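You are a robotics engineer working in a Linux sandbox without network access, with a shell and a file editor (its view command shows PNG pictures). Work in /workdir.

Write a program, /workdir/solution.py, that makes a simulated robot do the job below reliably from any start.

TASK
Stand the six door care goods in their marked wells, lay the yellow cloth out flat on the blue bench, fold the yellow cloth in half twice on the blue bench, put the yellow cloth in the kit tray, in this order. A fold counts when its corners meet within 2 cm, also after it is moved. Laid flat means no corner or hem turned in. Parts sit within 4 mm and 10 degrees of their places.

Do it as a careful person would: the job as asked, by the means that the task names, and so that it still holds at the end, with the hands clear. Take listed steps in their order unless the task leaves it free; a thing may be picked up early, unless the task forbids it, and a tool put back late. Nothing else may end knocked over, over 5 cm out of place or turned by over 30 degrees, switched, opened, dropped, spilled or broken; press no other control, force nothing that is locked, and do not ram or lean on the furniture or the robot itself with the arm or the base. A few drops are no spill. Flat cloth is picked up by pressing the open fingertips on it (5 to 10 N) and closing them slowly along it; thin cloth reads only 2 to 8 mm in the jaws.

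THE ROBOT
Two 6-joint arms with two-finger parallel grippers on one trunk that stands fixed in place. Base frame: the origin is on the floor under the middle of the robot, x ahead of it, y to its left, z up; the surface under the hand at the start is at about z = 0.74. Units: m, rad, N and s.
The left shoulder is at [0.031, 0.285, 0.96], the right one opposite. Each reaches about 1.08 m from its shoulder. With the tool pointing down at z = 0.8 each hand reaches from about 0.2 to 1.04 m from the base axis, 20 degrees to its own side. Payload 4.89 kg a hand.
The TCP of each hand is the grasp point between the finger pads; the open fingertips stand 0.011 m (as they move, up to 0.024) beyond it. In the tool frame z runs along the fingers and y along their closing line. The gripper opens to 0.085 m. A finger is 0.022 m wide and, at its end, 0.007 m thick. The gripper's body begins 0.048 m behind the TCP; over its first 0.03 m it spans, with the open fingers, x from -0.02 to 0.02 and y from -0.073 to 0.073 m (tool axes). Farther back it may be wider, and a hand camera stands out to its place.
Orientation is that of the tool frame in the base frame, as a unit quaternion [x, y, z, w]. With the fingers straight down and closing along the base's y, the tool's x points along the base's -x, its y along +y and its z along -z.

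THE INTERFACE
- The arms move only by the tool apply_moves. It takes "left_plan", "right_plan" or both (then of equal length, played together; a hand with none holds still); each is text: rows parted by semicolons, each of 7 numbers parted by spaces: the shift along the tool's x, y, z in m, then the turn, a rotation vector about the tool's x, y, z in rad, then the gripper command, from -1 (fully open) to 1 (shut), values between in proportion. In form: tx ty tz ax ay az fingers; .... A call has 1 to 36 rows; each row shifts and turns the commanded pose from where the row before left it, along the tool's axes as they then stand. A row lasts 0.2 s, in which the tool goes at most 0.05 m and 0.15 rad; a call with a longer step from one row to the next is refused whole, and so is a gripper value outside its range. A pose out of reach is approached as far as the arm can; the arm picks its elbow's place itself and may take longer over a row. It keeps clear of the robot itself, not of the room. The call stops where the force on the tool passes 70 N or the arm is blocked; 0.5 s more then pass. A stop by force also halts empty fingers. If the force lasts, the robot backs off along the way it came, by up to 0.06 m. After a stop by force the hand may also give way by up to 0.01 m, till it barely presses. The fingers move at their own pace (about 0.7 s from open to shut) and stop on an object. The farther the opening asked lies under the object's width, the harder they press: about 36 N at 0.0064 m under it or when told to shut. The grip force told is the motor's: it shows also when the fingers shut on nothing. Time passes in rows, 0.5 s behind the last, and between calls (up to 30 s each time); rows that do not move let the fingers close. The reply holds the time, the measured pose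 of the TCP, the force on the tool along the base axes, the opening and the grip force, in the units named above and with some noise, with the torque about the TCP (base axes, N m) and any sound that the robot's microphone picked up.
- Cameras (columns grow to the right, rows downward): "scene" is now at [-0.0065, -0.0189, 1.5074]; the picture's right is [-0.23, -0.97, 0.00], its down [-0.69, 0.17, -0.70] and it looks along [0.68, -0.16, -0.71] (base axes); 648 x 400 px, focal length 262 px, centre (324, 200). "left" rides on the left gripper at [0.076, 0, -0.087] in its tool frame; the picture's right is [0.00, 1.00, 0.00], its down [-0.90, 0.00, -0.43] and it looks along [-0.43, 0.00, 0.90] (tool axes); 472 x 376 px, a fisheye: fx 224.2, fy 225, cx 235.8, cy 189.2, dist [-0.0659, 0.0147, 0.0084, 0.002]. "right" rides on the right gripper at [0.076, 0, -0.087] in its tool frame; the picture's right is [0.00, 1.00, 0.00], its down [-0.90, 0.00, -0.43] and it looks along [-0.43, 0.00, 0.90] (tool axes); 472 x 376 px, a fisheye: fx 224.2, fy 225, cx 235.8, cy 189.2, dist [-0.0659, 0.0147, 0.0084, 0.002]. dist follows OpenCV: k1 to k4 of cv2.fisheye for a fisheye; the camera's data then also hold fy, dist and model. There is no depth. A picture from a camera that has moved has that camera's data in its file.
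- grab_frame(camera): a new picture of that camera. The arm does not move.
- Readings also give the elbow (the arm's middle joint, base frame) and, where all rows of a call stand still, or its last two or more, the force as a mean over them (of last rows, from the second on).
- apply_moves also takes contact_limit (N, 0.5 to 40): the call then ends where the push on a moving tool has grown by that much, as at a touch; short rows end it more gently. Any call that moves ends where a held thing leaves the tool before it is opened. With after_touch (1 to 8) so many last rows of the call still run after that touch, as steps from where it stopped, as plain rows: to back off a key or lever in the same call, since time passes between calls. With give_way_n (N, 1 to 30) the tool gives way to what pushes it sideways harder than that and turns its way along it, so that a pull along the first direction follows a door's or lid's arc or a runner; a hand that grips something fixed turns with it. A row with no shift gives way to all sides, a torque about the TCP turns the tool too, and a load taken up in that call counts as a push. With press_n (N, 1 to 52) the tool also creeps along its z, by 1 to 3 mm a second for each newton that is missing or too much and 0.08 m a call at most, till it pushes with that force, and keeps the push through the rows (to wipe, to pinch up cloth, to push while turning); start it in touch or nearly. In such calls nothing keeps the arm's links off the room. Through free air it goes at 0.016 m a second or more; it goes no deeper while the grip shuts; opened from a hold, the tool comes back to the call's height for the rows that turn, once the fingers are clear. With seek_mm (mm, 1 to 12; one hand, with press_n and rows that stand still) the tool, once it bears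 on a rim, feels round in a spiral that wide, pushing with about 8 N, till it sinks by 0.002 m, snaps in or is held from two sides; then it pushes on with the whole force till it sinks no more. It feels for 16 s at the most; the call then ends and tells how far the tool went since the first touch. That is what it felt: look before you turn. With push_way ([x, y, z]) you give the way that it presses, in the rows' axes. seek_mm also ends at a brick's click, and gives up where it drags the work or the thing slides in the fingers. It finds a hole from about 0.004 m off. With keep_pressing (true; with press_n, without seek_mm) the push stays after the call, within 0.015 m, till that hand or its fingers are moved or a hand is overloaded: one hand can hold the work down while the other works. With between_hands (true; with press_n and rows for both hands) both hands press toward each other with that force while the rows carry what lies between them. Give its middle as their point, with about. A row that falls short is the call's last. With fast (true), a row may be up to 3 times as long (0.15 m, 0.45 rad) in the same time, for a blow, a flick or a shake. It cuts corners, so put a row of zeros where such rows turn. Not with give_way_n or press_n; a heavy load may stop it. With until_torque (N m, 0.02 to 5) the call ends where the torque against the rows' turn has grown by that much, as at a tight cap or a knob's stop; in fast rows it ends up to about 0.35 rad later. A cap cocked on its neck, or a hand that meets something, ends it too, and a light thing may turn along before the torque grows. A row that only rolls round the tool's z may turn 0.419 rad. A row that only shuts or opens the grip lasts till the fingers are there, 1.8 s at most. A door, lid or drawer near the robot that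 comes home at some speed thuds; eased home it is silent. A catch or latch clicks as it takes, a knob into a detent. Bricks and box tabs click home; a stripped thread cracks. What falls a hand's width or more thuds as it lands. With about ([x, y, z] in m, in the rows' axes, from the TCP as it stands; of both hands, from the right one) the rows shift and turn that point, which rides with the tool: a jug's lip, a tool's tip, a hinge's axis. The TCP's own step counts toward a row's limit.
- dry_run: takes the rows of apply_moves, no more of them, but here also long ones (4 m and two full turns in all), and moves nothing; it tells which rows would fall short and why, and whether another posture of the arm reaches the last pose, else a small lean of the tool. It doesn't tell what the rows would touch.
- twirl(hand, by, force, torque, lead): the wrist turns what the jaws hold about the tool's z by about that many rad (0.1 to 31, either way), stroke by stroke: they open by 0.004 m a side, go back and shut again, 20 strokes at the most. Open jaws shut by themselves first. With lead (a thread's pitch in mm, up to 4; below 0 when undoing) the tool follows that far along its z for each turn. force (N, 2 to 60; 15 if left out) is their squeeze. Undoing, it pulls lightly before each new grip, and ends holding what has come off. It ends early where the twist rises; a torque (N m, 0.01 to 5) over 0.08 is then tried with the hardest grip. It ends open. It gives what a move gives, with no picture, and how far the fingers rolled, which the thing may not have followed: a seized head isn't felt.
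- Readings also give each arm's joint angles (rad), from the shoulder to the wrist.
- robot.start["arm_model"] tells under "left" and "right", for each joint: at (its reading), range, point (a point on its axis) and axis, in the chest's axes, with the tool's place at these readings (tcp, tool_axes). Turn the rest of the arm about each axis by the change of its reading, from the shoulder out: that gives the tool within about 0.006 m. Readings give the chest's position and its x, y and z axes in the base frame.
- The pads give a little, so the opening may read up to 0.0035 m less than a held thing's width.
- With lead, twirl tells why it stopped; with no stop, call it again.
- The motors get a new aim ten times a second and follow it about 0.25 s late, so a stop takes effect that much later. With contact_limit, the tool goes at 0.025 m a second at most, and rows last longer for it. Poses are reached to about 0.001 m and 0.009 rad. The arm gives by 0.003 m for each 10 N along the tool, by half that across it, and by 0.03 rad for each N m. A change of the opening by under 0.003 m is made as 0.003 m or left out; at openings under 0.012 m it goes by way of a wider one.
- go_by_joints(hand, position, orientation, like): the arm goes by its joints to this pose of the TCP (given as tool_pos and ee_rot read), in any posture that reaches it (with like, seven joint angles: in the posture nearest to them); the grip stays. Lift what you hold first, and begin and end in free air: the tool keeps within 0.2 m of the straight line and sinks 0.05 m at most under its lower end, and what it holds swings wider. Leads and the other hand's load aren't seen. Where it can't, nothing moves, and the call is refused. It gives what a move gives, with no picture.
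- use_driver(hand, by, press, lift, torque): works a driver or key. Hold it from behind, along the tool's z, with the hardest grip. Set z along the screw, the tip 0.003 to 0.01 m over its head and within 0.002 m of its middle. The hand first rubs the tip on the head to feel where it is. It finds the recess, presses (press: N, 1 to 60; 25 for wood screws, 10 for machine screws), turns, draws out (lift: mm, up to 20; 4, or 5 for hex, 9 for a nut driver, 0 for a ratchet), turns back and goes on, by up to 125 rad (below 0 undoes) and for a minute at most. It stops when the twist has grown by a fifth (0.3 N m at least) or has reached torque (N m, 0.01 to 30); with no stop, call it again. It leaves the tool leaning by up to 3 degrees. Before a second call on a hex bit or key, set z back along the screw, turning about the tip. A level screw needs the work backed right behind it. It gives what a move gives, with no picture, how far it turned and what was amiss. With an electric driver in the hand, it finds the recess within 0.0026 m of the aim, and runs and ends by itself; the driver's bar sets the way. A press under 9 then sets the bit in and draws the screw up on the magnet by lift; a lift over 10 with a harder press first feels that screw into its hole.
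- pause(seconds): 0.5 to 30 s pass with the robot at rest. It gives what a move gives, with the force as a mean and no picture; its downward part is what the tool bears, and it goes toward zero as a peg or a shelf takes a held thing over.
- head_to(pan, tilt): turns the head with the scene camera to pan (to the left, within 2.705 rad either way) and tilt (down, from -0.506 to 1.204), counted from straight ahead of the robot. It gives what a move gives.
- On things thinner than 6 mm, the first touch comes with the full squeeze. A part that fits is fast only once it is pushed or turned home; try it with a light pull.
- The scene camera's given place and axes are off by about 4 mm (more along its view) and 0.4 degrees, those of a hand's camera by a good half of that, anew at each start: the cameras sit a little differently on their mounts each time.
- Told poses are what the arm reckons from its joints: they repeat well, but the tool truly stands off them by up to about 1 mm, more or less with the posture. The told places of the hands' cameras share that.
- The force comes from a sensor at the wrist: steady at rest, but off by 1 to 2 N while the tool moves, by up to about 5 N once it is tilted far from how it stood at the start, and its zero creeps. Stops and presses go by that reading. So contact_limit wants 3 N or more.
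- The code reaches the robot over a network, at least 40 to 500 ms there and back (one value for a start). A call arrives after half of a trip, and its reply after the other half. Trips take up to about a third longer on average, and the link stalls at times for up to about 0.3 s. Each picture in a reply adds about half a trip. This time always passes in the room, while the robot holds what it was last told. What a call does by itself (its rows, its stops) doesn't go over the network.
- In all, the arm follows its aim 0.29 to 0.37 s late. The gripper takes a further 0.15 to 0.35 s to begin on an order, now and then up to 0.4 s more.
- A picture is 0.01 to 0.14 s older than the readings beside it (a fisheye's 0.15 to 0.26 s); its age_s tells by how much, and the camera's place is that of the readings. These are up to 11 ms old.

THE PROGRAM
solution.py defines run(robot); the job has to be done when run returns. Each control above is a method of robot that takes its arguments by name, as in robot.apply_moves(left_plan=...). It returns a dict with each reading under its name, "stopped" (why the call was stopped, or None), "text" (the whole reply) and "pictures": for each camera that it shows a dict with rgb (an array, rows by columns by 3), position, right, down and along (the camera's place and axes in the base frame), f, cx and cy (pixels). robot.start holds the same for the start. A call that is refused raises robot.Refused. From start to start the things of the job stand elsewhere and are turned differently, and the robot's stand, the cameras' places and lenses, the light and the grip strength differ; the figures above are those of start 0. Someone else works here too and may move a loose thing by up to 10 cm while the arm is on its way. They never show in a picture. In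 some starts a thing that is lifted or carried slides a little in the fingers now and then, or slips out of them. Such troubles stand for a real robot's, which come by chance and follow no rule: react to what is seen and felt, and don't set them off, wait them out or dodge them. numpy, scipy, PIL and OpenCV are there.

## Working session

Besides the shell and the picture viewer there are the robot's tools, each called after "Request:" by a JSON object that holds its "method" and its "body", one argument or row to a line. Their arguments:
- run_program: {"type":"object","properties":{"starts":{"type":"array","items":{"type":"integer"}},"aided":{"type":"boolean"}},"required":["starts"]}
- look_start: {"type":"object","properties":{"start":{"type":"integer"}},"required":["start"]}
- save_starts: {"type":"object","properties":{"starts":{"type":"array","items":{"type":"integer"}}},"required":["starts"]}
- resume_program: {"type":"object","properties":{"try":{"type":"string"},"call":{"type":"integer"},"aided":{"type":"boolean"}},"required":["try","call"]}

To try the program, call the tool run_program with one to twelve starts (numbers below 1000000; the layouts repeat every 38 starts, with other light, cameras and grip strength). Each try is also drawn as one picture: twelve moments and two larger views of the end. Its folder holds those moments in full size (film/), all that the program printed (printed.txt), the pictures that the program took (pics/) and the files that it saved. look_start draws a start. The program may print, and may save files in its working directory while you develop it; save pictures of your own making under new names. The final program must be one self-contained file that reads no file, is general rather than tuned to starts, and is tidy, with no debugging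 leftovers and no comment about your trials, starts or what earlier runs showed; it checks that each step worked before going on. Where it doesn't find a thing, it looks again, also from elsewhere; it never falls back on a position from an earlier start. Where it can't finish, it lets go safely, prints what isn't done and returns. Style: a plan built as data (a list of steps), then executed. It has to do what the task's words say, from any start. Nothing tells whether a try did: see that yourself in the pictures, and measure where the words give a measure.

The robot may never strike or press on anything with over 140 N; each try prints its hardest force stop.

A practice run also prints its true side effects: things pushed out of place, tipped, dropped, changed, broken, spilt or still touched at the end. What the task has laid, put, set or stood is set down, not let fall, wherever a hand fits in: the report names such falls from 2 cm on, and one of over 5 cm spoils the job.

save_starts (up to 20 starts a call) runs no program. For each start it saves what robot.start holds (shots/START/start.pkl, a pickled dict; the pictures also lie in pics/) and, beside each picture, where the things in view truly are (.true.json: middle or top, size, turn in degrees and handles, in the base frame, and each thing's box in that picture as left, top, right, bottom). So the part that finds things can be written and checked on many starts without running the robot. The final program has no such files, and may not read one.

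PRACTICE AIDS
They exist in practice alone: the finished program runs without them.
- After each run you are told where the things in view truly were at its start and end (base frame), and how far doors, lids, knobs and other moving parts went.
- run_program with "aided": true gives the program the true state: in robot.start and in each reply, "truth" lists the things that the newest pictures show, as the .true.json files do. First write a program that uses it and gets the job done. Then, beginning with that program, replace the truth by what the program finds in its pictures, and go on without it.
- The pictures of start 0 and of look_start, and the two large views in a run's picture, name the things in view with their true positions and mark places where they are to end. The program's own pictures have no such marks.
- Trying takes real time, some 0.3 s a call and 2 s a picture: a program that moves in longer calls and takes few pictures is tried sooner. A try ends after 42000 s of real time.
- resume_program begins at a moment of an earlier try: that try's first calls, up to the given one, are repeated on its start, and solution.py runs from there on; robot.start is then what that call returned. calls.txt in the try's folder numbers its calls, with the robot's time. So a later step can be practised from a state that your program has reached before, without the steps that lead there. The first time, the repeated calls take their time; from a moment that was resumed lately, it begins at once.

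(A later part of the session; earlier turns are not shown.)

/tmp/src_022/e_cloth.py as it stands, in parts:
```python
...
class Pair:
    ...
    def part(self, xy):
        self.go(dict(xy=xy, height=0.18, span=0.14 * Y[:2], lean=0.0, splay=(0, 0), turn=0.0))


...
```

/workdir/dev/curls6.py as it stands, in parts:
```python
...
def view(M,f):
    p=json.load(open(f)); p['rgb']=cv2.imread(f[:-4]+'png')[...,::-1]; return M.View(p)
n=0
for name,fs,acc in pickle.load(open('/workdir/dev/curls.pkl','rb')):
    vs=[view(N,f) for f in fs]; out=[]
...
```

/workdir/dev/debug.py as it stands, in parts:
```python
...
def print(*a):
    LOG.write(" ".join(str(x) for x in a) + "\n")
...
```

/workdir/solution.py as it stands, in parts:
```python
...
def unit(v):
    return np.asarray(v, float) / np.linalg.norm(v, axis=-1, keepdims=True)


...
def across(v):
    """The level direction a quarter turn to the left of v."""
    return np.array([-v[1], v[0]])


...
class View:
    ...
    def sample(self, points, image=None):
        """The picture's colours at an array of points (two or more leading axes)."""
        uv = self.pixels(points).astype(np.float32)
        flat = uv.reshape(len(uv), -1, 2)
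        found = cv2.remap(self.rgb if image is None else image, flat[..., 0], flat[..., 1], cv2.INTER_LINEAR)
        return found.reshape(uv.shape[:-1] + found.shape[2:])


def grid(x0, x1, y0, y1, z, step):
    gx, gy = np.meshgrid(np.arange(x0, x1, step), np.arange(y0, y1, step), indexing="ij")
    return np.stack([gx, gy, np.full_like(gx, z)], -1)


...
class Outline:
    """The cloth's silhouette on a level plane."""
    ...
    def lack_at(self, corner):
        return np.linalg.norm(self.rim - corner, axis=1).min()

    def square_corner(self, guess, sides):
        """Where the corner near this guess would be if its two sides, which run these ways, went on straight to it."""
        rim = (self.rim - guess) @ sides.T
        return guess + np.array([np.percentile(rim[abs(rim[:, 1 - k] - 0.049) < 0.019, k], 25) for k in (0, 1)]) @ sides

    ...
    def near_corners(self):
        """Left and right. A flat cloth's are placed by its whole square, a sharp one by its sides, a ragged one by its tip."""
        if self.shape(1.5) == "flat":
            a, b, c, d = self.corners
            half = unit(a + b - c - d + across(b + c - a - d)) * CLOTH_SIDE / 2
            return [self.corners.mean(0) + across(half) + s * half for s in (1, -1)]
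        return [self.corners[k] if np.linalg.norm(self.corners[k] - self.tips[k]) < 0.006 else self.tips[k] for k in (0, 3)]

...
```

Request:
{"method": "run_program", "body": {
  "starts": [193,194,195,196,197,198,199,200,201,202,203,204]
}}

```text
start 193: the program ran to its end; ended at 869 s after 487 calls; force stops 0; side effects: none; picture: runs/060_start193/film.png
truly, at the start (base frame, m): white wax stick middle [0.753, 0.373, 0.767], turned 31.0 degrees; beige wax stick middle [0.704, 0.142, 0.767], turned -77.0 degrees; red wax stick middle [0.811, 0.284, 0.767], turned -136.0 degrees; brown wax stick middle [0.76, 0.188, 0.767], turned 13.0 degrees; door oil bottle middle [0.796, 0.063, 0.78], turned 169.0 degrees; green wax tin middle [0.638, 0.333, 0.757], turned -1.0 degrees; yellow cloth middle [0.826, -0.051, 0.757], its own corners [[0.76, 0.028, 0.741], [0.723, -0.044, 0.75], [0.907, -0.117, 0.741], [0.86, 0.028, 0.748]], 30% lying open; blue bench top [0.84, -0.08, 0.74], turned -90.0 degrees; kit tray top [0.762, -0.33, 0.746], turned -90.0 degrees; kit tray middle [0.795, -0.33, 0.755], turned -90.0 degrees; care kit leaflet middle [0.989, 0.293, 0.873], turned -89.0 degrees
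truly, at the end (base frame, m): white wax stick middle [0.902, -0.237, 0.773], turned 24.0 degrees; beige wax stick middle [0.902, -0.268, 0.773], turned -81.0 degrees; red wax stick middle [0.902, -0.299, 0.773], turned -131.0 degrees; brown wax stick middle [0.902, -0.33, 0.773], turned 12.0 degrees; door oil bottle middle [0.901, -0.367, 0.786], turned 164.0 degrees; green wax tin middle [0.899, -0.414, 0.763], turned -9.0 degrees; yellow cloth middle [0.757, -0.331, 0.749], its own corners [[0.688, -0.405, 0.749], [0.691, -0.4, 0.747], [0.689, -0.401, 0.748], [0.689, -0.402, 0.748]], 26% lying open; blue bench top [0.84, -0.08, 0.74], turned -90.0 degrees; kit tray top [0.762, -0.329, 0.746], turned -90.0 degrees; kit tray middle [0.795, -0.329, 0.755], turned -90.0 degrees; care kit leaflet middle [0.989, 0.293, 0.873], turned -89.0 degrees
stand good 4 of 6 in its well: the green wax tin is not in the jaws
stand good 6 of 6 in its well: stopped in row 11 (left hand): the held thing left the tool; the commanded pose is now the measured one

start 194: the program ran to its end; ended at 894 s after 474 calls; force stops 0; side effects: none; picture: runs/060_start194/film.png
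truly, at the start (base frame, m): white wax stick middle [0.82, 0.347, 0.767], turned -83.0 degrees; beige wax stick middle [0.751, 0.383, 0.767], turned -8.0 degrees; red wax stick middle [0.736, 0.305, 0.767], turned -149.0 degrees; brown wax stick middle [0.804, 0.265, 0.767], turned -114.0 degrees; door oil bottle middle [0.752, 0.456, 0.78], turned 20.0 degrees; green wax tin middle [0.677, 0.27, 0.757], turned 14.0 degrees; yellow cloth middle [0.811, -0.033, 0.755], its own corners [[0.724, 0.029, 0.741], [0.707, -0.053, 0.749], [0.887, -0.078, 0.741], [0.89, 0.059, 0.741]], 36% lying open; blue bench top [0.84, -0.08, 0.74], turned -90.0 degrees; kit tray top [0.762, -0.33, 0.746], turned -90.0 degrees; kit tray middle [0.795, -0.33, 0.755], turned -90.0 degrees
truly, at the end (base frame, m): white wax stick middle [0.903, -0.236, 0.773], turned -78.0 degrees; beige wax stick middle [0.903, -0.267, 0.773], turned -7.0 degrees; red wax stick middle [0.902, -0.298, 0.773], turned -156.0 degrees; brown wax stick middle [0.903, -0.329, 0.773], turned -118.0 degrees; door oil bottle middle [0.903, -0.366, 0.786], turned 20.0 degrees; green wax tin middle [0.901, -0.414, 0.763], turned 9.0 degrees; yellow cloth middle [0.76, -0.329, 0.749], its own corners [[0.691, -0.401, 0.748], [0.7, -0.404, 0.747], [0.692, -0.403, 0.747], [0.691, -0.402, 0.747]], 26% lying open; blue bench top [0.84, -0.08, 0.74], turned -90.0 degrees; kit tray top [0.763, -0.329, 0.746], turned -90.0 degrees; kit tray middle [0.796, -0.329, 0.755], turned -90.0 degrees; care kit leaflet middle [0.954, 0.301, 0.873], turned -91.0 degrees
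stand good 5 of 6 in its well: stopped in row 3 (left hand): the held thing left the tool; the commanded pose is now the measured one

start 195: the program ran to its end; ended at 1173 s after 552 calls; force stops 0; side effects: none; picture: runs/060_start195/film.png
truly, at the start (base frame, m): white wax stick middle [0.793, 0.209, 0.767], turned -104.0 degrees; beige wax stick middle [0.789, 0.348, 0.767], turned -106.0 degrees; red wax stick middle [0.678, 0.265, 0.767], turned 48.0 degrees; brown wax stick middle [0.823, 0.45, 0.767], turned -98.0 degrees; door oil bottle middle [0.838, 0.254, 0.78], turned 2.0 degrees; green wax tin middle [0.717, 0.356, 0.757], turned -126.0 degrees; yellow cloth middle [0.799, -0.073, 0.757], its own corners [[0.697, -0.037, 0.741], [0.706, -0.121, 0.749], [0.876, -0.061, 0.741], [0.825, 0.031, 0.741]], 30% lying open; blue bench top [0.84, -0.08, 0.74], turned -90.0 degrees; kit tray top [0.762, -0.33, 0.746], turned -90.0 degrees; kit tray middle [0.795, -0.33, 0.755], turned -90.0 degrees; care kit leaflet middle [0.986, 0.307, 0.873], turned -88.0 degrees
truly, at the end (base frame, m): white wax stick middle [0.904, -0.239, 0.773], turned -100.0 degrees; beige wax stick middle [0.903, -0.27, 0.773], turned -108.0 degrees; red wax stick middle [0.903, -0.301, 0.773], turned 48.0 degrees; brown wax stick middle [0.903, -0.332, 0.773], turned -89.0 degrees; door oil bottle middle [0.902, -0.369, 0.786], turned 5.0 degrees; green wax tin middle [0.9, -0.416, 0.763], turned -118.0 degrees; yellow cloth middle [0.759, -0.333, 0.749], its own corners [[0.686, -0.4, 0.75], [0.691, -0.404, 0.747], [0.687, -0.402, 0.747], [0.689, -0.403, 0.748]], 25% lying open; blue bench top [0.84, -0.08, 0.74], turned -90.0 degrees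; kit tray top [0.763, -0.331, 0.746], turned -90.0 degrees; kit tray middle [0.796, -0.331, 0.755], turned -90.0 degrees; care kit leaflet middle [0.986, 0.307, 0.873], turned -88.0 degrees
stand good 4 of 6 in its well: stopped in row 6 (left hand): the held thing left the tool; the commanded pose is now the measured one
stand good 6 of 6 in its well: stopped in row 3 (right hand): the held thing left the tool; the commanded pose is now the measured one
stand good 6 of 6 in its well: stopped in row 28 (right hand): the held thing left the tool; the commanded pose is now the measured one
fold the cloth in half: a hand has missed the cloth or a layer of it

start 196: the program ran to its end; ended at 935 s after 498 calls; force stops 0; side effects: none; picture: runs/060_start196/film.png
truly, at the start (base frame, m): white wax stick middle [0.641, 0.253, 0.767], turned -125.0 degrees; beige wax stick middle [0.845, 0.302, 0.767], turned 173.0 degrees; red wax stick middle [0.698, 0.157, 0.767], turned -52.0 degrees; brown wax stick middle [0.732, 0.302, 0.767], turned 48.0 degrees; door oil bottle middle [0.84, 0.136, 0.78], turned -47.0 degrees; green wax tin middle [0.806, 0.384, 0.757], turned -6.0 degrees; yellow cloth middle [0.776, -0.054, 0.757], its own corners [[0.72, 0.012, 0.741], [0.675, -0.03, 0.755], [0.846, -0.099, 0.741], [0.847, 0.011, 0.741]], 30% lying open; blue bench top [0.84, -0.08, 0.74], turned -90.0 degrees; kit tray top [0.762, -0.33, 0.746], turned -90.0 degrees; kit tray middle [0.795, -0.33, 0.755], turned -90.0 degrees
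truly, at the end (base frame, m): white wax stick middle [0.903, -0.237, 0.773], turned -123.0 degrees; beige wax stick middle [0.903, -0.268, 0.773], turned 166.0 degrees; red wax stick middle [0.903, -0.299, 0.773], turned -51.0 degrees; brown wax stick middle [0.903, -0.33, 0.773], turned 45.0 degrees; door oil bottle middle [0.903, -0.367, 0.786], turned -43.0 degrees; green wax tin middle [0.9, -0.415, 0.763], turned -10.0 degrees; yellow cloth middle [0.759, -0.332, 0.749], its own corners [[0.686, -0.403, 0.748], [0.689, -0.399, 0.753], [0.69, -0.405, 0.747], [0.69, -0.402, 0.748]], 24% lying open; blue bench top [0.84, -0.08, 0.74], turned -90.0 degrees; kit tray top [0.763, -0.33, 0.746], turned -90.0 degrees; kit tray middle [0.796, -0.33, 0.755], turned -90.0 degrees; care kit leaflet middle [0.987, 0.295, 0.873], turned -89.0 degrees
stand good 6 of 6 in its well: the green wax tin is no longer where it was
lay the cloth out flat: a hand has missed the cloth or a layer of it

start 197: the program ran to its end; ended at 925 s after 448 calls; force stops 0; side effects: none; picture: runs/060_start197/film.png
truly, at the start (base frame, m): white wax stick middle [0.768, 0.113, 0.767], turned -114.0 degrees; beige wax stick middle [0.675, 0.37, 0.767], turned 87.0 degrees; red wax stick middle [0.655, 0.121, 0.767], turned -24.0 degrees; brown wax stick middle [0.783, 0.411, 0.767], turned -86.0 degrees; door oil bottle middle [0.628, 0.305, 0.78], turned -171.0 degrees; green wax tin middle [0.812, 0.268, 0.757], turned 61.0 degrees; yellow cloth middle [0.806, -0.082, 0.757], its own corners [[0.749, -0.001, 0.741], [0.704, -0.057, 0.76], [0.869, -0.135, 0.741], [0.896, -0.017, 0.741]], 33% lying open; blue bench top [0.84, -0.08, 0.74], turned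 -90.0 degrees; kit tray top [0.762, -0.33, 0.746], turned -90.0 degrees; kit tray middle [0.795, -0.33, 0.755], turned -90.0 degrees; care kit leaflet middle [0.987, 0.3, 0.873], turned -90.0 degrees
truly, at the end (base frame, m): white wax stick middle [0.902, -0.237, 0.773], turned -117.0 degrees; beige wax stick middle [0.902, -0.268, 0.773], turned 86.0 degrees; red wax stick middle [0.902, -0.299, 0.773], turned -24.0 degrees; brown wax stick middle [0.902, -0.33, 0.773], turned -78.0 degrees; door oil bottle middle [0.901, -0.367, 0.786], turned -173.0 degrees; green wax tin middle [0.899, -0.415, 0.763], turned 63.0 degrees; yellow cloth middle [0.759, -0.331, 0.749], its own corners [[0.688, -0.401, 0.749], [0.694, -0.405, 0.747], [0.69, -0.404, 0.747], [0.689, -0.401, 0.748]], 26% lying open; blue bench top [0.84, -0.08, 0.74], turned -90.0 degrees; kit tray top [0.762, -0.33, 0.746], turned -90.0 degrees; kit tray middle [0.795, -0.33, 0.755], turned -90.0 degrees; care kit leaflet middle [0.987, 0.3, 0.873], turned -90.0 degrees

start 198: the program ran to its end; ended at 964 s after 503 calls; force stops 0; side effects: none; picture: runs/060_start198/film.png
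truly, at the start (base frame, m): white wax stick middle [0.834, 0.462, 0.767], turned 29.0 degrees; beige wax stick middle [0.702, 0.337, 0.767], turned -79.0 degrees; red wax stick middle [0.672, 0.289, 0.767], turned 105.0 degrees; brown wax stick middle [0.823, 0.19, 0.767], turned 12.0 degrees; door oil bottle middle [0.8, 0.385, 0.78], turned -54.0 degrees; green wax tin middle [0.725, 0.161, 0.757], turned -67.0 degrees; yellow cloth middle [0.853, -0.085, 0.758], its own corners [[0.762, -0.021, 0.748], [0.752, -0.105, 0.745], [0.945, -0.111, 0.741], [0.87, -0.01, 0.745]], 30% lying open; blue bench top [0.84, -0.08, 0.74], turned -90.0 degrees; kit tray top [0.762, -0.33, 0.746], turned -90.0 degrees; kit tray middle [0.795, -0.33, 0.755], turned -90.0 degrees; care kit leaflet middle [0.985, 0.295, 0.873], turned -92.0 degrees
truly, at the end (base frame, m): white wax stick middle [0.903, -0.237, 0.773], turned 23.0 degrees; beige wax stick middle [0.903, -0.268, 0.773], turned -82.0 degrees; red wax stick middle [0.903, -0.299, 0.773], turned 100.0 degrees; brown wax stick middle [0.903, -0.33, 0.773], turned 3.0 degrees; door oil bottle middle [0.903, -0.367, 0.786], turned -53.0 degrees; green wax tin middle [0.901, -0.415, 0.763], turned -65.0 degrees; yellow cloth middle [0.759, -0.333, 0.749], its own corners [[0.686, -0.403, 0.748], [0.688, -0.399, 0.748], [0.688, -0.402, 0.747], [0.687, -0.402, 0.749]], 25% lying open; blue bench top [0.84, -0.08, 0.74], turned -90.0 degrees; kit tray top [0.763, -0.33, 0.746], turned -90.0 degrees; kit tray middle [0.796, -0.33, 0.755], turned -90.0 degrees; care kit leaflet middle [0.985, 0.295, 0.873], turned -92.0 degrees
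stand good 2 of 6 in its well: stopped in row 19 (right hand): the held thing left the tool; the commanded pose is now the measured one
fold the cloth in half: the hem sits askew in the jaws

start 199: the program ran to its end; ended at 1012 s after 487 calls; force stops 0; side effects: none; picture: runs/060_start199/film.png
truly, at the start (base frame, m): white wax stick middle [0.795, 0.071, 0.767], turned -113.0 degrees; beige wax stick middle [0.855, 0.363, 0.767], turned -17.0 degrees; red wax stick middle [0.63, 0.454, 0.767], turned -72.0 degrees; brown wax stick middle [0.673, 0.136, 0.767], turned -60.0 degrees; door oil bottle middle [0.832, 0.285, 0.78], turned 96.0 degrees; green wax tin middle [0.785, 0.392, 0.757], turned 31.0 degrees; yellow cloth middle [0.886, -0.052, 0.755], its own corners [[0.821, -0.018, 0.741], [0.792, -0.089, 0.749], [0.977, -0.053, 0.741], [0.882, 0.028, 0.741]], 27% lying open; blue bench top [0.84, -0.08, 0.74], turned -90.0 degrees; kit tray top [0.762, -0.33, 0.746], turned -90.0 degrees; kit tray middle [0.795, -0.33, 0.755], turned -90.0 degrees
truly, at the end (base frame, m): white wax stick middle [0.901, -0.238, 0.773], turned -113.0 degrees; beige wax stick middle [0.901, -0.267, 0.773], turned -17.0 degrees; red wax stick middle [0.901, -0.3, 0.773], turned -72.0 degrees; brown wax stick middle [0.9, -0.329, 0.773], turned -60.0 degrees; door oil bottle middle [0.9, -0.366, 0.786], turned 96.0 degrees; green wax tin middle [0.9, -0.414, 0.763], turned 31.0 degrees; yellow cloth middle [0.762, -0.335, 0.749], its own corners [[0.692, -0.407, 0.748], [0.691, -0.402, 0.747], [0.692, -0.406, 0.747], [0.692, -0.406, 0.751]], 27% lying open; blue bench top [0.84, -0.08, 0.74], turned -90.0 degrees; kit tray top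 [0.762, -0.331, 0.746], turned -90.0 degrees; kit tray middle [0.795, -0.331, 0.755], turned -90.0 degrees; care kit leaflet middle [0.987, 0.3, 0.873], turned -90.0 degrees
fold the cloth in half: the hem sits askew in the jaws

start 200: the program ran to its end; ended at 1273 s after 702 calls; force stops 0; side effects: none; picture: runs/060_start200/film.png
truly, at the start (base frame, m): white wax stick middle [0.806, 0.315, 0.767], turned 145.0 degrees; beige wax stick middle [0.769, 0.24, 0.767], turned -91.0 degrees; red wax stick middle [0.794, 0.16, 0.767], turned -28.0 degrees; brown wax stick middle [0.762, 0.352, 0.767], turned 165.0 degrees; door oil bottle middle [0.703, 0.177, 0.78], turned -31.0 degrees; green wax tin middle [0.731, 0.41, 0.757], turned 13.0 degrees; yellow cloth middle [0.808, -0.048, 0.755], its own corners [[0.723, 0.003, 0.741], [0.705, -0.078, 0.751], [0.885, -0.07, 0.741], [0.923, 0.024, 0.741]], 31% lying open; blue bench top [0.84, -0.08, 0.74], turned -90.0 degrees; kit tray top [0.762, -0.33, 0.746], turned -90.0 degrees; kit tray middle [0.795, -0.33, 0.755], turned -90.0 degrees
truly, at the end (base frame, m): white wax stick middle [0.901, -0.237, 0.773], turned 145.0 degrees; beige wax stick middle [0.901, -0.268, 0.773], turned -91.0 degrees; red wax stick middle [0.9, -0.299, 0.773], turned -28.0 degrees; brown wax stick middle [0.9, -0.33, 0.773], turned 166.0 degrees; door oil bottle middle [0.9, -0.367, 0.786], turned -31.0 degrees; green wax tin middle [0.899, -0.415, 0.763], turned 10.0 degrees; yellow cloth middle [0.756, -0.333, 0.749], its own corners [[0.683, -0.4, 0.747], [0.687, -0.403, 0.751], [0.684, -0.402, 0.751], [0.687, -0.405, 0.747]], 25% lying open; blue bench top [0.84, -0.08, 0.74],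 turned -90.0 degrees; kit tray top [0.761, -0.332, 0.746], turned -90.0 degrees; kit tray middle [0.794, -0.332, 0.755], turned -90.0 degrees; care kit leaflet middle [0.987, 0.3, 0.873], turned -90.0 degrees
stand good 6 of 6 in its well: the green wax tin is not in the jaws
fold the cloth in half: a hand has missed the cloth or a layer of it
fold the cloth in half: the hem sits askew in the jaws
turn the cloth lengthwise: a hand has missed the cloth or a layer of it
turn the cloth lengthwise: the cloth lies loose, not long

start 201: the program ran to its end; ended at 780 s after 449 calls; force stops 0; side effects: none; picture: runs/060_start201/film.png
truly, at the start (base frame, m): white wax stick middle [0.66, 0.121, 0.767], turned -135.0 degrees; beige wax stick middle [0.697, 0.197, 0.767], turned -128.0 degrees; red wax stick middle [0.792, 0.43, 0.767], turned 72.0 degrees; brown wax stick middle [0.838, 0.355, 0.767], turned -16.0 degrees; door oil bottle middle [0.659, 0.425, 0.78], turned -109.0 degrees; green wax tin middle [0.783, 0.369, 0.757], turned -44.0 degrees; yellow cloth middle [0.788, -0.048, 0.756], its own corners [[0.709, -0.005, 0.741], [0.685, -0.076, 0.748], [0.878, -0.073, 0.741], [0.882, 0.028, 0.741]], 31% lying open; blue bench top [0.84, -0.08, 0.74], turned -90.0 degrees; kit tray top [0.762, -0.33, 0.746], turned -90.0 degrees; kit tray middle [0.795, -0.33, 0.755], turned -90.0 degrees; care kit leaflet middle [0.987, 0.3, 0.873], turned -90.0 degrees
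truly, at the end (base frame, m): white wax stick middle [0.902, -0.238, 0.773], turned -132.0 degrees; beige wax stick middle [0.902, -0.268, 0.773], turned -128.0 degrees; red wax stick middle [0.901, -0.3, 0.773], turned 73.0 degrees; brown wax stick middle [0.901, -0.33, 0.773], turned -16.0 degrees; door oil bottle middle [0.901, -0.368, 0.786], turned -111.0 degrees; green wax tin middle [0.898, -0.415, 0.763], turned -46.0 degrees; yellow cloth middle [0.755, -0.331, 0.749], its own corners [[0.686, -0.401, 0.75], [0.686, -0.401, 0.747], [0.686, -0.402, 0.748], [0.685, -0.401, 0.748]], 27% lying open; blue bench top [0.84, -0.08, 0.74], turned -90.0 degrees; kit tray top [0.761, -0.33, 0.746], turned -90.0 degrees; kit tray middle [0.794, -0.33, 0.755], turned -90.0 degrees; care kit leaflet middle [0.987, 0.3, 0.873], turned -90.0 degrees

start 202: the program ran to its end; ended at 906 s after 497 calls; force stops 0; side effects: none; picture: runs/060_start202/film.png
truly, at the start (base frame, m): white wax stick middle [0.758, 0.427, 0.767], turned -10.0 degrees; beige wax stick middle [0.708, 0.171, 0.767], turned 99.0 degrees; red wax stick middle [0.846, 0.144, 0.767], turned -57.0 degrees; brown wax stick middle [0.829, 0.437, 0.767], turned -154.0 degrees; door oil bottle middle [0.848, 0.195, 0.78], turned -13.0 degrees; green wax tin middle [0.711, 0.279, 0.757], turned -48.0 degrees; yellow cloth middle [0.838, -0.074, 0.755], its own corners [[0.781, -0.032, 0.741], [0.746, -0.087, 0.75], [0.926, -0.108, 0.741], [0.862, 0.012, 0.741]], 27% lying open; blue bench top [0.84, -0.08, 0.74], turned -90.0 degrees; kit tray top [0.762, -0.33, 0.746], turned -90.0 degrees; kit tray middle [0.795, -0.33, 0.755], turned -90.0 degrees; care kit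 leaflet middle [0.987, 0.3, 0.873], turned -90.0 degrees
truly, at the end (base frame, m): white wax stick middle [0.905, -0.237, 0.773], turned -11.0 degrees; beige wax stick middle [0.904, -0.268, 0.773], turned 98.0 degrees; red wax stick middle [0.904, -0.299, 0.773], turned -59.0 degrees; brown wax stick middle [0.904, -0.33, 0.773], turned -155.0 degrees; door oil bottle middle [0.904, -0.367, 0.786], turned -11.0 degrees; green wax tin middle [0.902, -0.415, 0.763], turned -47.0 degrees; yellow cloth middle [0.756, -0.328, 0.749], its own corners [[0.687, -0.4, 0.749], [0.687, -0.398, 0.748], [0.685, -0.4, 0.747], [0.691, -0.401, 0.749]], 27% lying open; blue bench top [0.84, -0.08, 0.74], turned -90.0 degrees; kit tray top [0.764, -0.33, 0.746], turned -90.0 degrees; kit tray middle [0.797, -0.33, 0.755], turned -90.0 degrees; care kit leaflet middle [0.987, 0.3, 0.873], turned -90.0 degrees
lay the cloth out flat: a hand has missed the cloth or a layer of it

start 203: the program ran to its end; ended at 933 s after 458 calls; force stops 0; side effects: none; picture: runs/060_start203/film.png
truly, at the start (base frame, m): white wax stick middle [0.761, 0.402, 0.767], turned 139.0 degrees; beige wax stick middle [0.81, 0.428, 0.767], turned 87.0 degrees; red wax stick middle [0.682, 0.432, 0.767], turned 37.0 degrees; brown wax stick middle [0.777, 0.187, 0.767], turned -73.0 degrees; door oil bottle middle [0.68, 0.171, 0.78], turned -125.0 degrees; green wax tin middle [0.81, 0.283, 0.757], turned -81.0 degrees; yellow cloth middle [0.832, -0.074, 0.758], its own corners [[0.752, -0.033, 0.741], [0.743, -0.12, 0.75], [0.918, -0.076, 0.741], [0.824, -0.001, 0.741]], 26% lying open; blue bench top [0.84, -0.08, 0.74], turned -90.0 degrees; kit tray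 top [0.762, -0.33, 0.746], turned -90.0 degrees; kit tray middle [0.795, -0.33, 0.755], turned -90.0 degrees
truly, at the end (base frame, m): white wax stick middle [0.903, -0.238, 0.773], turned 141.0 degrees; beige wax stick middle [0.903, -0.269, 0.773], turned 85.0 degrees; red wax stick middle [0.903, -0.3, 0.773], turned 38.0 degrees; brown wax stick middle [0.903, -0.331, 0.773], turned -75.0 degrees; door oil bottle middle [0.903, -0.368, 0.786], turned -123.0 degrees; green wax tin middle [0.9, -0.415, 0.763], turned -82.0 degrees; yellow cloth middle [0.759, -0.332, 0.749], its own corners [[0.689, -0.404, 0.749], [0.694, -0.403, 0.747], [0.691, -0.403, 0.747], [0.69, -0.403, 0.748]], 25% lying open; blue bench top [0.84, -0.08, 0.74], turned -90.0 degrees; kit tray top [0.763, -0.33, 0.746], turned -90.0 degrees; kit tray middle [0.796, -0.33, 0.755], turned -90.0 degrees; care kit leaflet middle [0.988, 0.305, 0.873], turned -89.0 degrees

start 204: the program ran to its end; ended at 955 s after 451 calls; force stops 0; side effects: none; picture: runs/060_start204/film.png
truly, at the start (base frame, m): white wax stick middle [0.734, 0.342, 0.767], turned 137.0 degrees; beige wax stick middle [0.632, 0.123, 0.767], turned -149.0 degrees; red wax stick middle [0.858, 0.394, 0.767], turned -150.0 degrees; brown wax stick middle [0.67, 0.282, 0.767], turned 32.0 degrees; door oil bottle middle [0.739, 0.265, 0.78], turned 9.0 degrees; green wax tin middle [0.74, 0.439, 0.757], turned 16.0 degrees; yellow cloth middle [0.779, -0.078, 0.758], its own corners [[0.709, -0.018, 0.741], [0.684, -0.1, 0.754], [0.861, -0.094, 0.741], [0.807, 0.011, 0.741]], 25% lying open; blue bench top [0.84, -0.08, 0.74], turned -90.0 degrees; kit tray top [0.762, -0.33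, 0.746], turned -90.0 degrees; care kit leaflet middle [0.987, 0.3, 0.873], turned -90.0 degrees; kit tray middle [0.795, -0.33, 0.755], turned -90.0 degrees
truly, at the end (base frame, m): white wax stick middle [0.902, -0.241, 0.773], turned 134.0 degrees; beige wax stick middle [0.902, -0.272, 0.773], turned -152.0 degrees; red wax stick middle [0.902, -0.303, 0.773], turned -150.0 degrees; brown wax stick middle [0.902, -0.334, 0.773], turned 31.0 degrees; door oil bottle middle [0.901, -0.371, 0.786], turned 4.0 degrees; green wax tin middle [0.899, -0.418, 0.763], turned 14.0 degrees; yellow cloth middle [0.758, -0.335, 0.749], its own corners [[0.69, -0.409, 0.749], [0.692, -0.405, 0.747], [0.689, -0.406, 0.748], [0.689, -0.407, 0.749]], 26% lying open; blue bench top [0.84, -0.08, 0.74], turned -90.0 degrees; kit tray top [0.762, -0.333, 0.746], turned -90.0 degrees; kit tray middle [0.795, -0.333, 0.755], turned -90.0 degrees; care kit leaflet middle [0.987, 0.3, 0.873], turned -90.0 degrees
```

```bash
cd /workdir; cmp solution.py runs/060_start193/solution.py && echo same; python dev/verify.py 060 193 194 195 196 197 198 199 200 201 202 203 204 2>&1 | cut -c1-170
```

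```text
same
193 lo lo lo fl wi lo qu qu
     413 flat area 1.003 sides [292. 294. 291. 288.] corner lack [4. 3. 1. 3.] near x [0.605 0.606]
     453 wide area 0.506 sides [144. 296. 145. 295.] corner lack [1. 3. 2. 2.] near x [0.604 0.6  ]
     502 quarter area 0.267 sides [151. 148. 151. 147.] corner lack [3. 1. 2. 1.] near x [0.598 0.611]
194 lo lo lo fl wi lo qu qu
     400 flat area 1.033 sides [295. 295. 298. 294.] corner lack [3. 2. 0. 4.] near x [0.598 0.595]
     440 wide area 0.522 sides [147. 299. 147. 299.] corner lack [4. 1. 2. 1.] near x [0.595 0.596]
     489 quarter area 0.274 sides [152. 149. 155. 149.] corner lack [0. 1. 2. 3.] near x [0.595 0.605]
195 lo lo lo fl lo fl wi lo qu qu
     488 flat area 1.001 sides [290. 292. 294. 289.] corner lack [4. 3. 1. 3.] near x [0.622 0.612]
     523 wide area 0.507 sides [144. 294. 145. 297.] corner lack [4. 2. 4. 1.] near x [0.599 0.609]
     572 quarter area 0.261 sides [150. 147. 150. 145.] corner lack [1. 2. 4. 4.] near x [0.608 0.61 ]
196 lo lo lo lo lo lo lo fl wi lo qu qu
     425 flat area 0.997 sides [291. 290. 293. 287.] corner lack [2. 1. 4. 6.] near x [0.616 0.611]
     464 wide area 0.506 sides [145. 294. 146. 294.] corner lack [1. 3. 3. 2.] near x [0.599 0.599]
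     513 quarter area 0.263 sides [151. 146. 151. 146.] corner lack [1. 2. 1. 2.] near x [0.605 0.605]
197 lo lo lo fl wi lo qu qu
     373 flat area 0.997 sides [290. 293. 294. 286.] corner lack [3. 3. 0. 1.] near x [0.602 0.596]
     414 wide area 0.505 sides [145. 294. 145. 293.] corner lack [3. 2. 2. 0.] near x [0.599 0.599]
     464 quarter area 0.266 sides [150. 146. 152. 149.] corner lack [1. 1. 2. 5.] near x [0.599 0.607]
198 lo lo lo fl fl wi lo qu qu
     435 flat area 1.033 sides [296. 294. 297. 296.] corner lack [6. 0. 2. 1.] near x [0.611 0.6  ]
     470 wide area 0.520 sides [147. 298. 148. 298.] corner lack [3. 4. 3. 1.] near x [0.599 0.606]
     519 quarter area 0.273 sides [154. 150. 153. 147.] corner lack [2. 1. 1. 1.] near x [0.605 0.606]
199 lo lo lo fl fl wi lo qu qu
     421 flat area 1.006 sides [292. 290. 291. 292.] corner lack [3. 1. 1. 2.] near x [0.606 0.608]
     456 wide area 0.504 sides [145. 294. 145. 292.] corner lack [2. 2. 3. 0.] near x [0.604 0.609]
     505 quarter area 0.263 sides [151. 147. 150. 146.] corner lack [2. 0. 1. 2.] near x [0.608 0.613]
200 lo lo lo fl lo fl fl wi wi wi lo lo lo lo lo fl fl wi lo qu qu
     637 flat area 1.025 sides [295. 293. 294. 295.] corner lack [4. 1. 2. 4.] near x [0.593 0.587]
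     676 wide area 0.515 sides [145. 297. 147. 299.] corner lack [2. 3. 2. 3.] near x [0.599 0.6  ]
     725 quarter area 0.266 sides [150. 148. 151. 148.] corner lack [1. 2. 3. 2.] near x [0.603 0.61 ]
201 lo lo lo fl wi lo qu qu
     373 flat area 1.018 sides [294. 295. 295. 290.] corner lack [4. 3. 1. 5.] near x [0.606 0.601]
     413 wide area 0.513 sides [146. 296. 146. 296.] corner lack [1. 3. 1. 1.] near x [0.601 0.6  ]
     463 quarter area 0.268 sides [151. 151. 152. 146.] corner lack [0. 1. 2. 3.] near x [0.599 0.599]
202 lo lo lo lo lo lo lo fl wi lo qu qu
     422 flat area 1.026 sides [298. 292. 294. 295.] corner lack [6. 4. 1. 4.] near x [0.598 0.608]
     462 wide area 0.519 sides [147. 297. 147. 297.] corner lack [3. 1. 4. 0.] near x [0.599 0.598]
     511 quarter area 0.271 sides [152. 152. 151. 148.] corner lack [1. 2. 1. 2.] near x [0.598 0.601]
203 lo lo lo fl wi lo qu qu
     383 flat area 1.034 sides [296. 296. 297. 295.] corner lack [3. 4. 0. 4.] near x [0.598 0.594]
     424 wide area 0.522 sides [147. 298. 148. 301.] corner lack [4. 3. 3. 2.] near x [0.599 0.596]
     474 quarter area 0.276 sides [155. 152. 154. 148.] corner lack [1. 2. 2. 3.] near x [0.594 0.607]
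204 lo lo lo fl wi lo qu qu
     377 flat area 1.006 sides [293. 294. 293. 288.] corner lack [4. 3. 1. 4.] near x [0.601 0.601]
     417 wide area 0.511 sides [144. 297. 148. 295.] corner lack [2. 2. 4. 1.] near x [0.602 0.598]
     467 quarter area 0.270 sides [153. 149. 152. 148.] corner lack [3. 1. 2. 2.] near x [0.595 0.609]
```

View /workdir/pics/m.png

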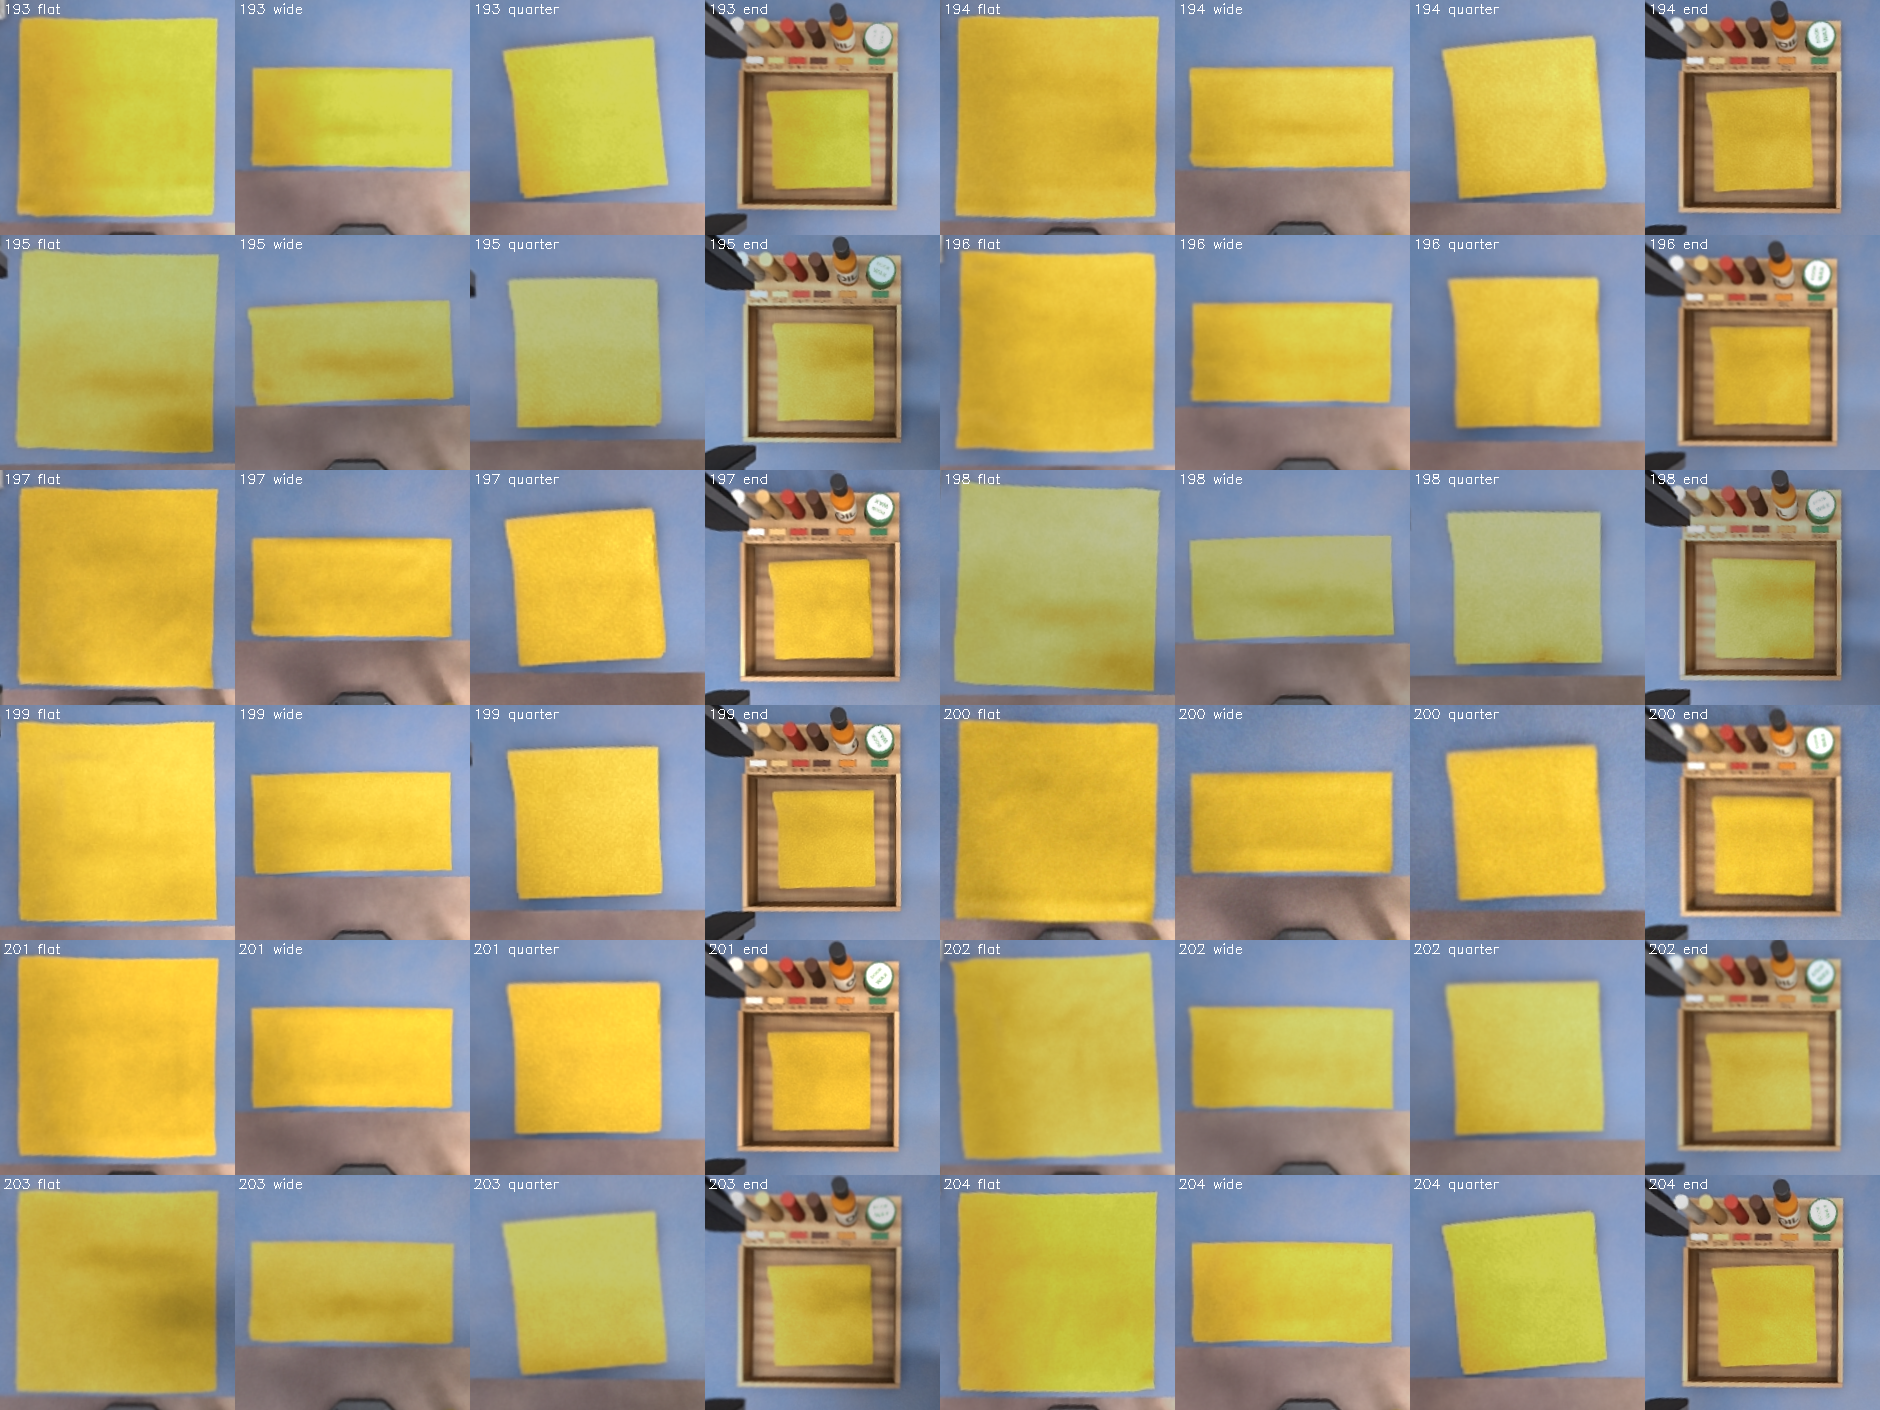

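```bash
cd /workdir; cat > dev/curls7.py <<'EOF'
import sys,glob,numpy as np,cv2
sys.path.insert(0,'/workdir/dev'); from curls import *
ims=[]
for d in sorted(glob.glob('/workdir/runs/060_start*')):
    name,fs,acc=one(d)[-1]; o=S.Outline(view(fs[0]),.741,least=.08); l,r=o.near_corners(); line=S.unit(l-r); out=[]
    for f,sd,(x,y) in zip(fs[1:],(1,-1),(l,r)):
        v=view(f); part=S.Outline(v,.741,(x-.03,x+.075,*sorted((y+.03*sd,y-.075*sd))))
        out.append(round(1000*part.lack_at(part.square_corner((x,y),-np.array([S.across(line),sd*line]))),1))
        cx,cy=x+.025,y-.025*sd; h=.05
        im=np.clip(v.sample(S.grid(cx-h,cx+h-1e-6,cy-h,cy+h-1e-6,.741,2*h/180)),0,255).astype(np.uint8)[::-1,::-1,::-1][:180,:180].copy()
        cv2.putText(im,f'{name[-3:]} {out[-1]}',(3,13),0,.45,(0,0,0),1); ims.append(im)
    print(name,fs[0].split('/')[-1],out)
cv2.imwrite('/workdir/pics/m.png',np.vstack([np.hstack(ims[i:i+8]) for i in range(0,24,8)]))
EOF
python dev/curls7.py 2>&1 | tail -14; cat runs/060_start*/printed.txt | sed 's/.*: stopped in row.*left the tool.*/good slipped/; s/stand good . of 6 in its well: //' | sort | uniq -c; grep -nE "DEV|open\(|pickle|truth" solution.py | head
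```

```text
060_start193 413_right.json [np.float64(2.2), np.float64(3.0)]
060_start194 400_right.json [np.float64(1.5), np.float64(2.4)]
060_start195 453_right.json [np.float64(3.2), np.float64(2.0)]
060_start196 425_right.json [np.float64(3.5), np.float64(3.8)]
060_start197 373_right.json [np.float64(4.0), np.float64(4.1)]
060_start198 399_right.json [np.float64(3.0), np.float64(8.2)]
060_start199 384_right.json [np.float64(6.5), np.float64(1.2)]
060_start200 637_right.json [np.float64(1.0), np.float64(6.0)]
060_start201 373_right.json [np.float64(3.4), np.float64(2.8)]
060_start202 422_right.json [np.float64(4.7), np.float64(0.6)]
060_start203 383_right.json [np.float64(1.6), np.float64(3.8)]
060_start204 377_right.json [np.float64(2.8), np.float64(5.4)]
      2 fold the cloth in half: a hand has missed the cloth or a layer of it
      3 fold the cloth in half: the hem sits askew in the jaws
      6 good slipped
      2 lay the cloth out flat: a hand has missed the cloth or a layer of it
      1 the green wax tin is no longer where it was
      2 the green wax tin is not in the jaws
      1 turn the cloth lengthwise: a hand has missed the cloth or a layer of it
      1 turn the cloth lengthwise: the cloth lies loose, not long
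```

View /workdir/pics/m.png

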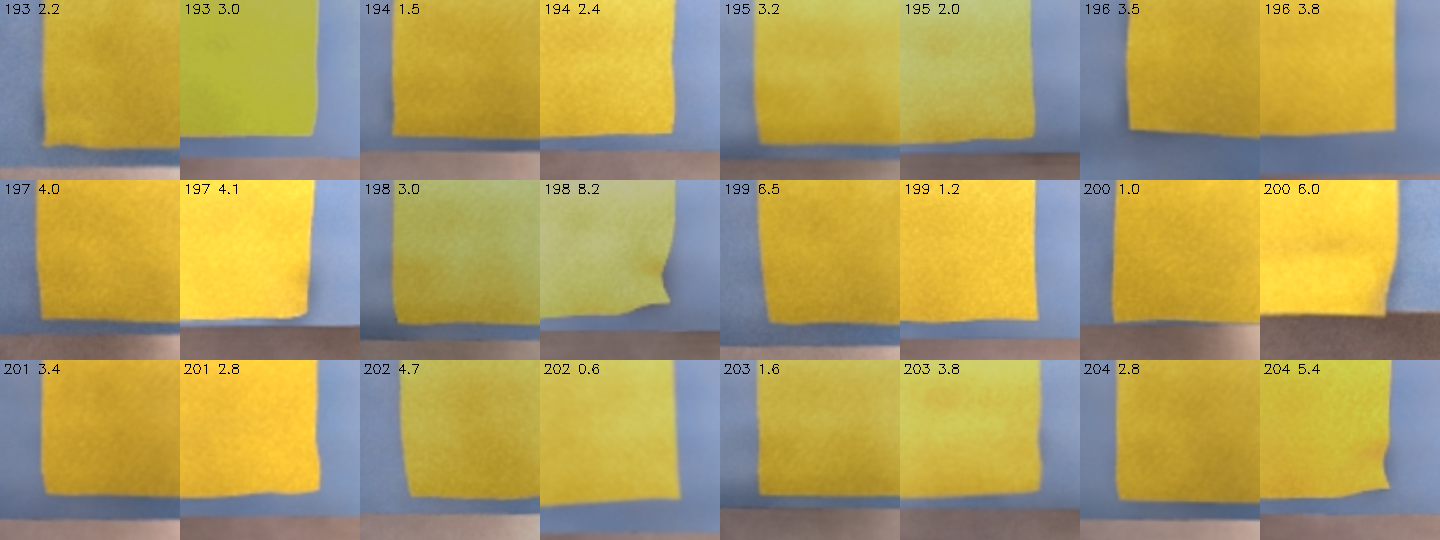

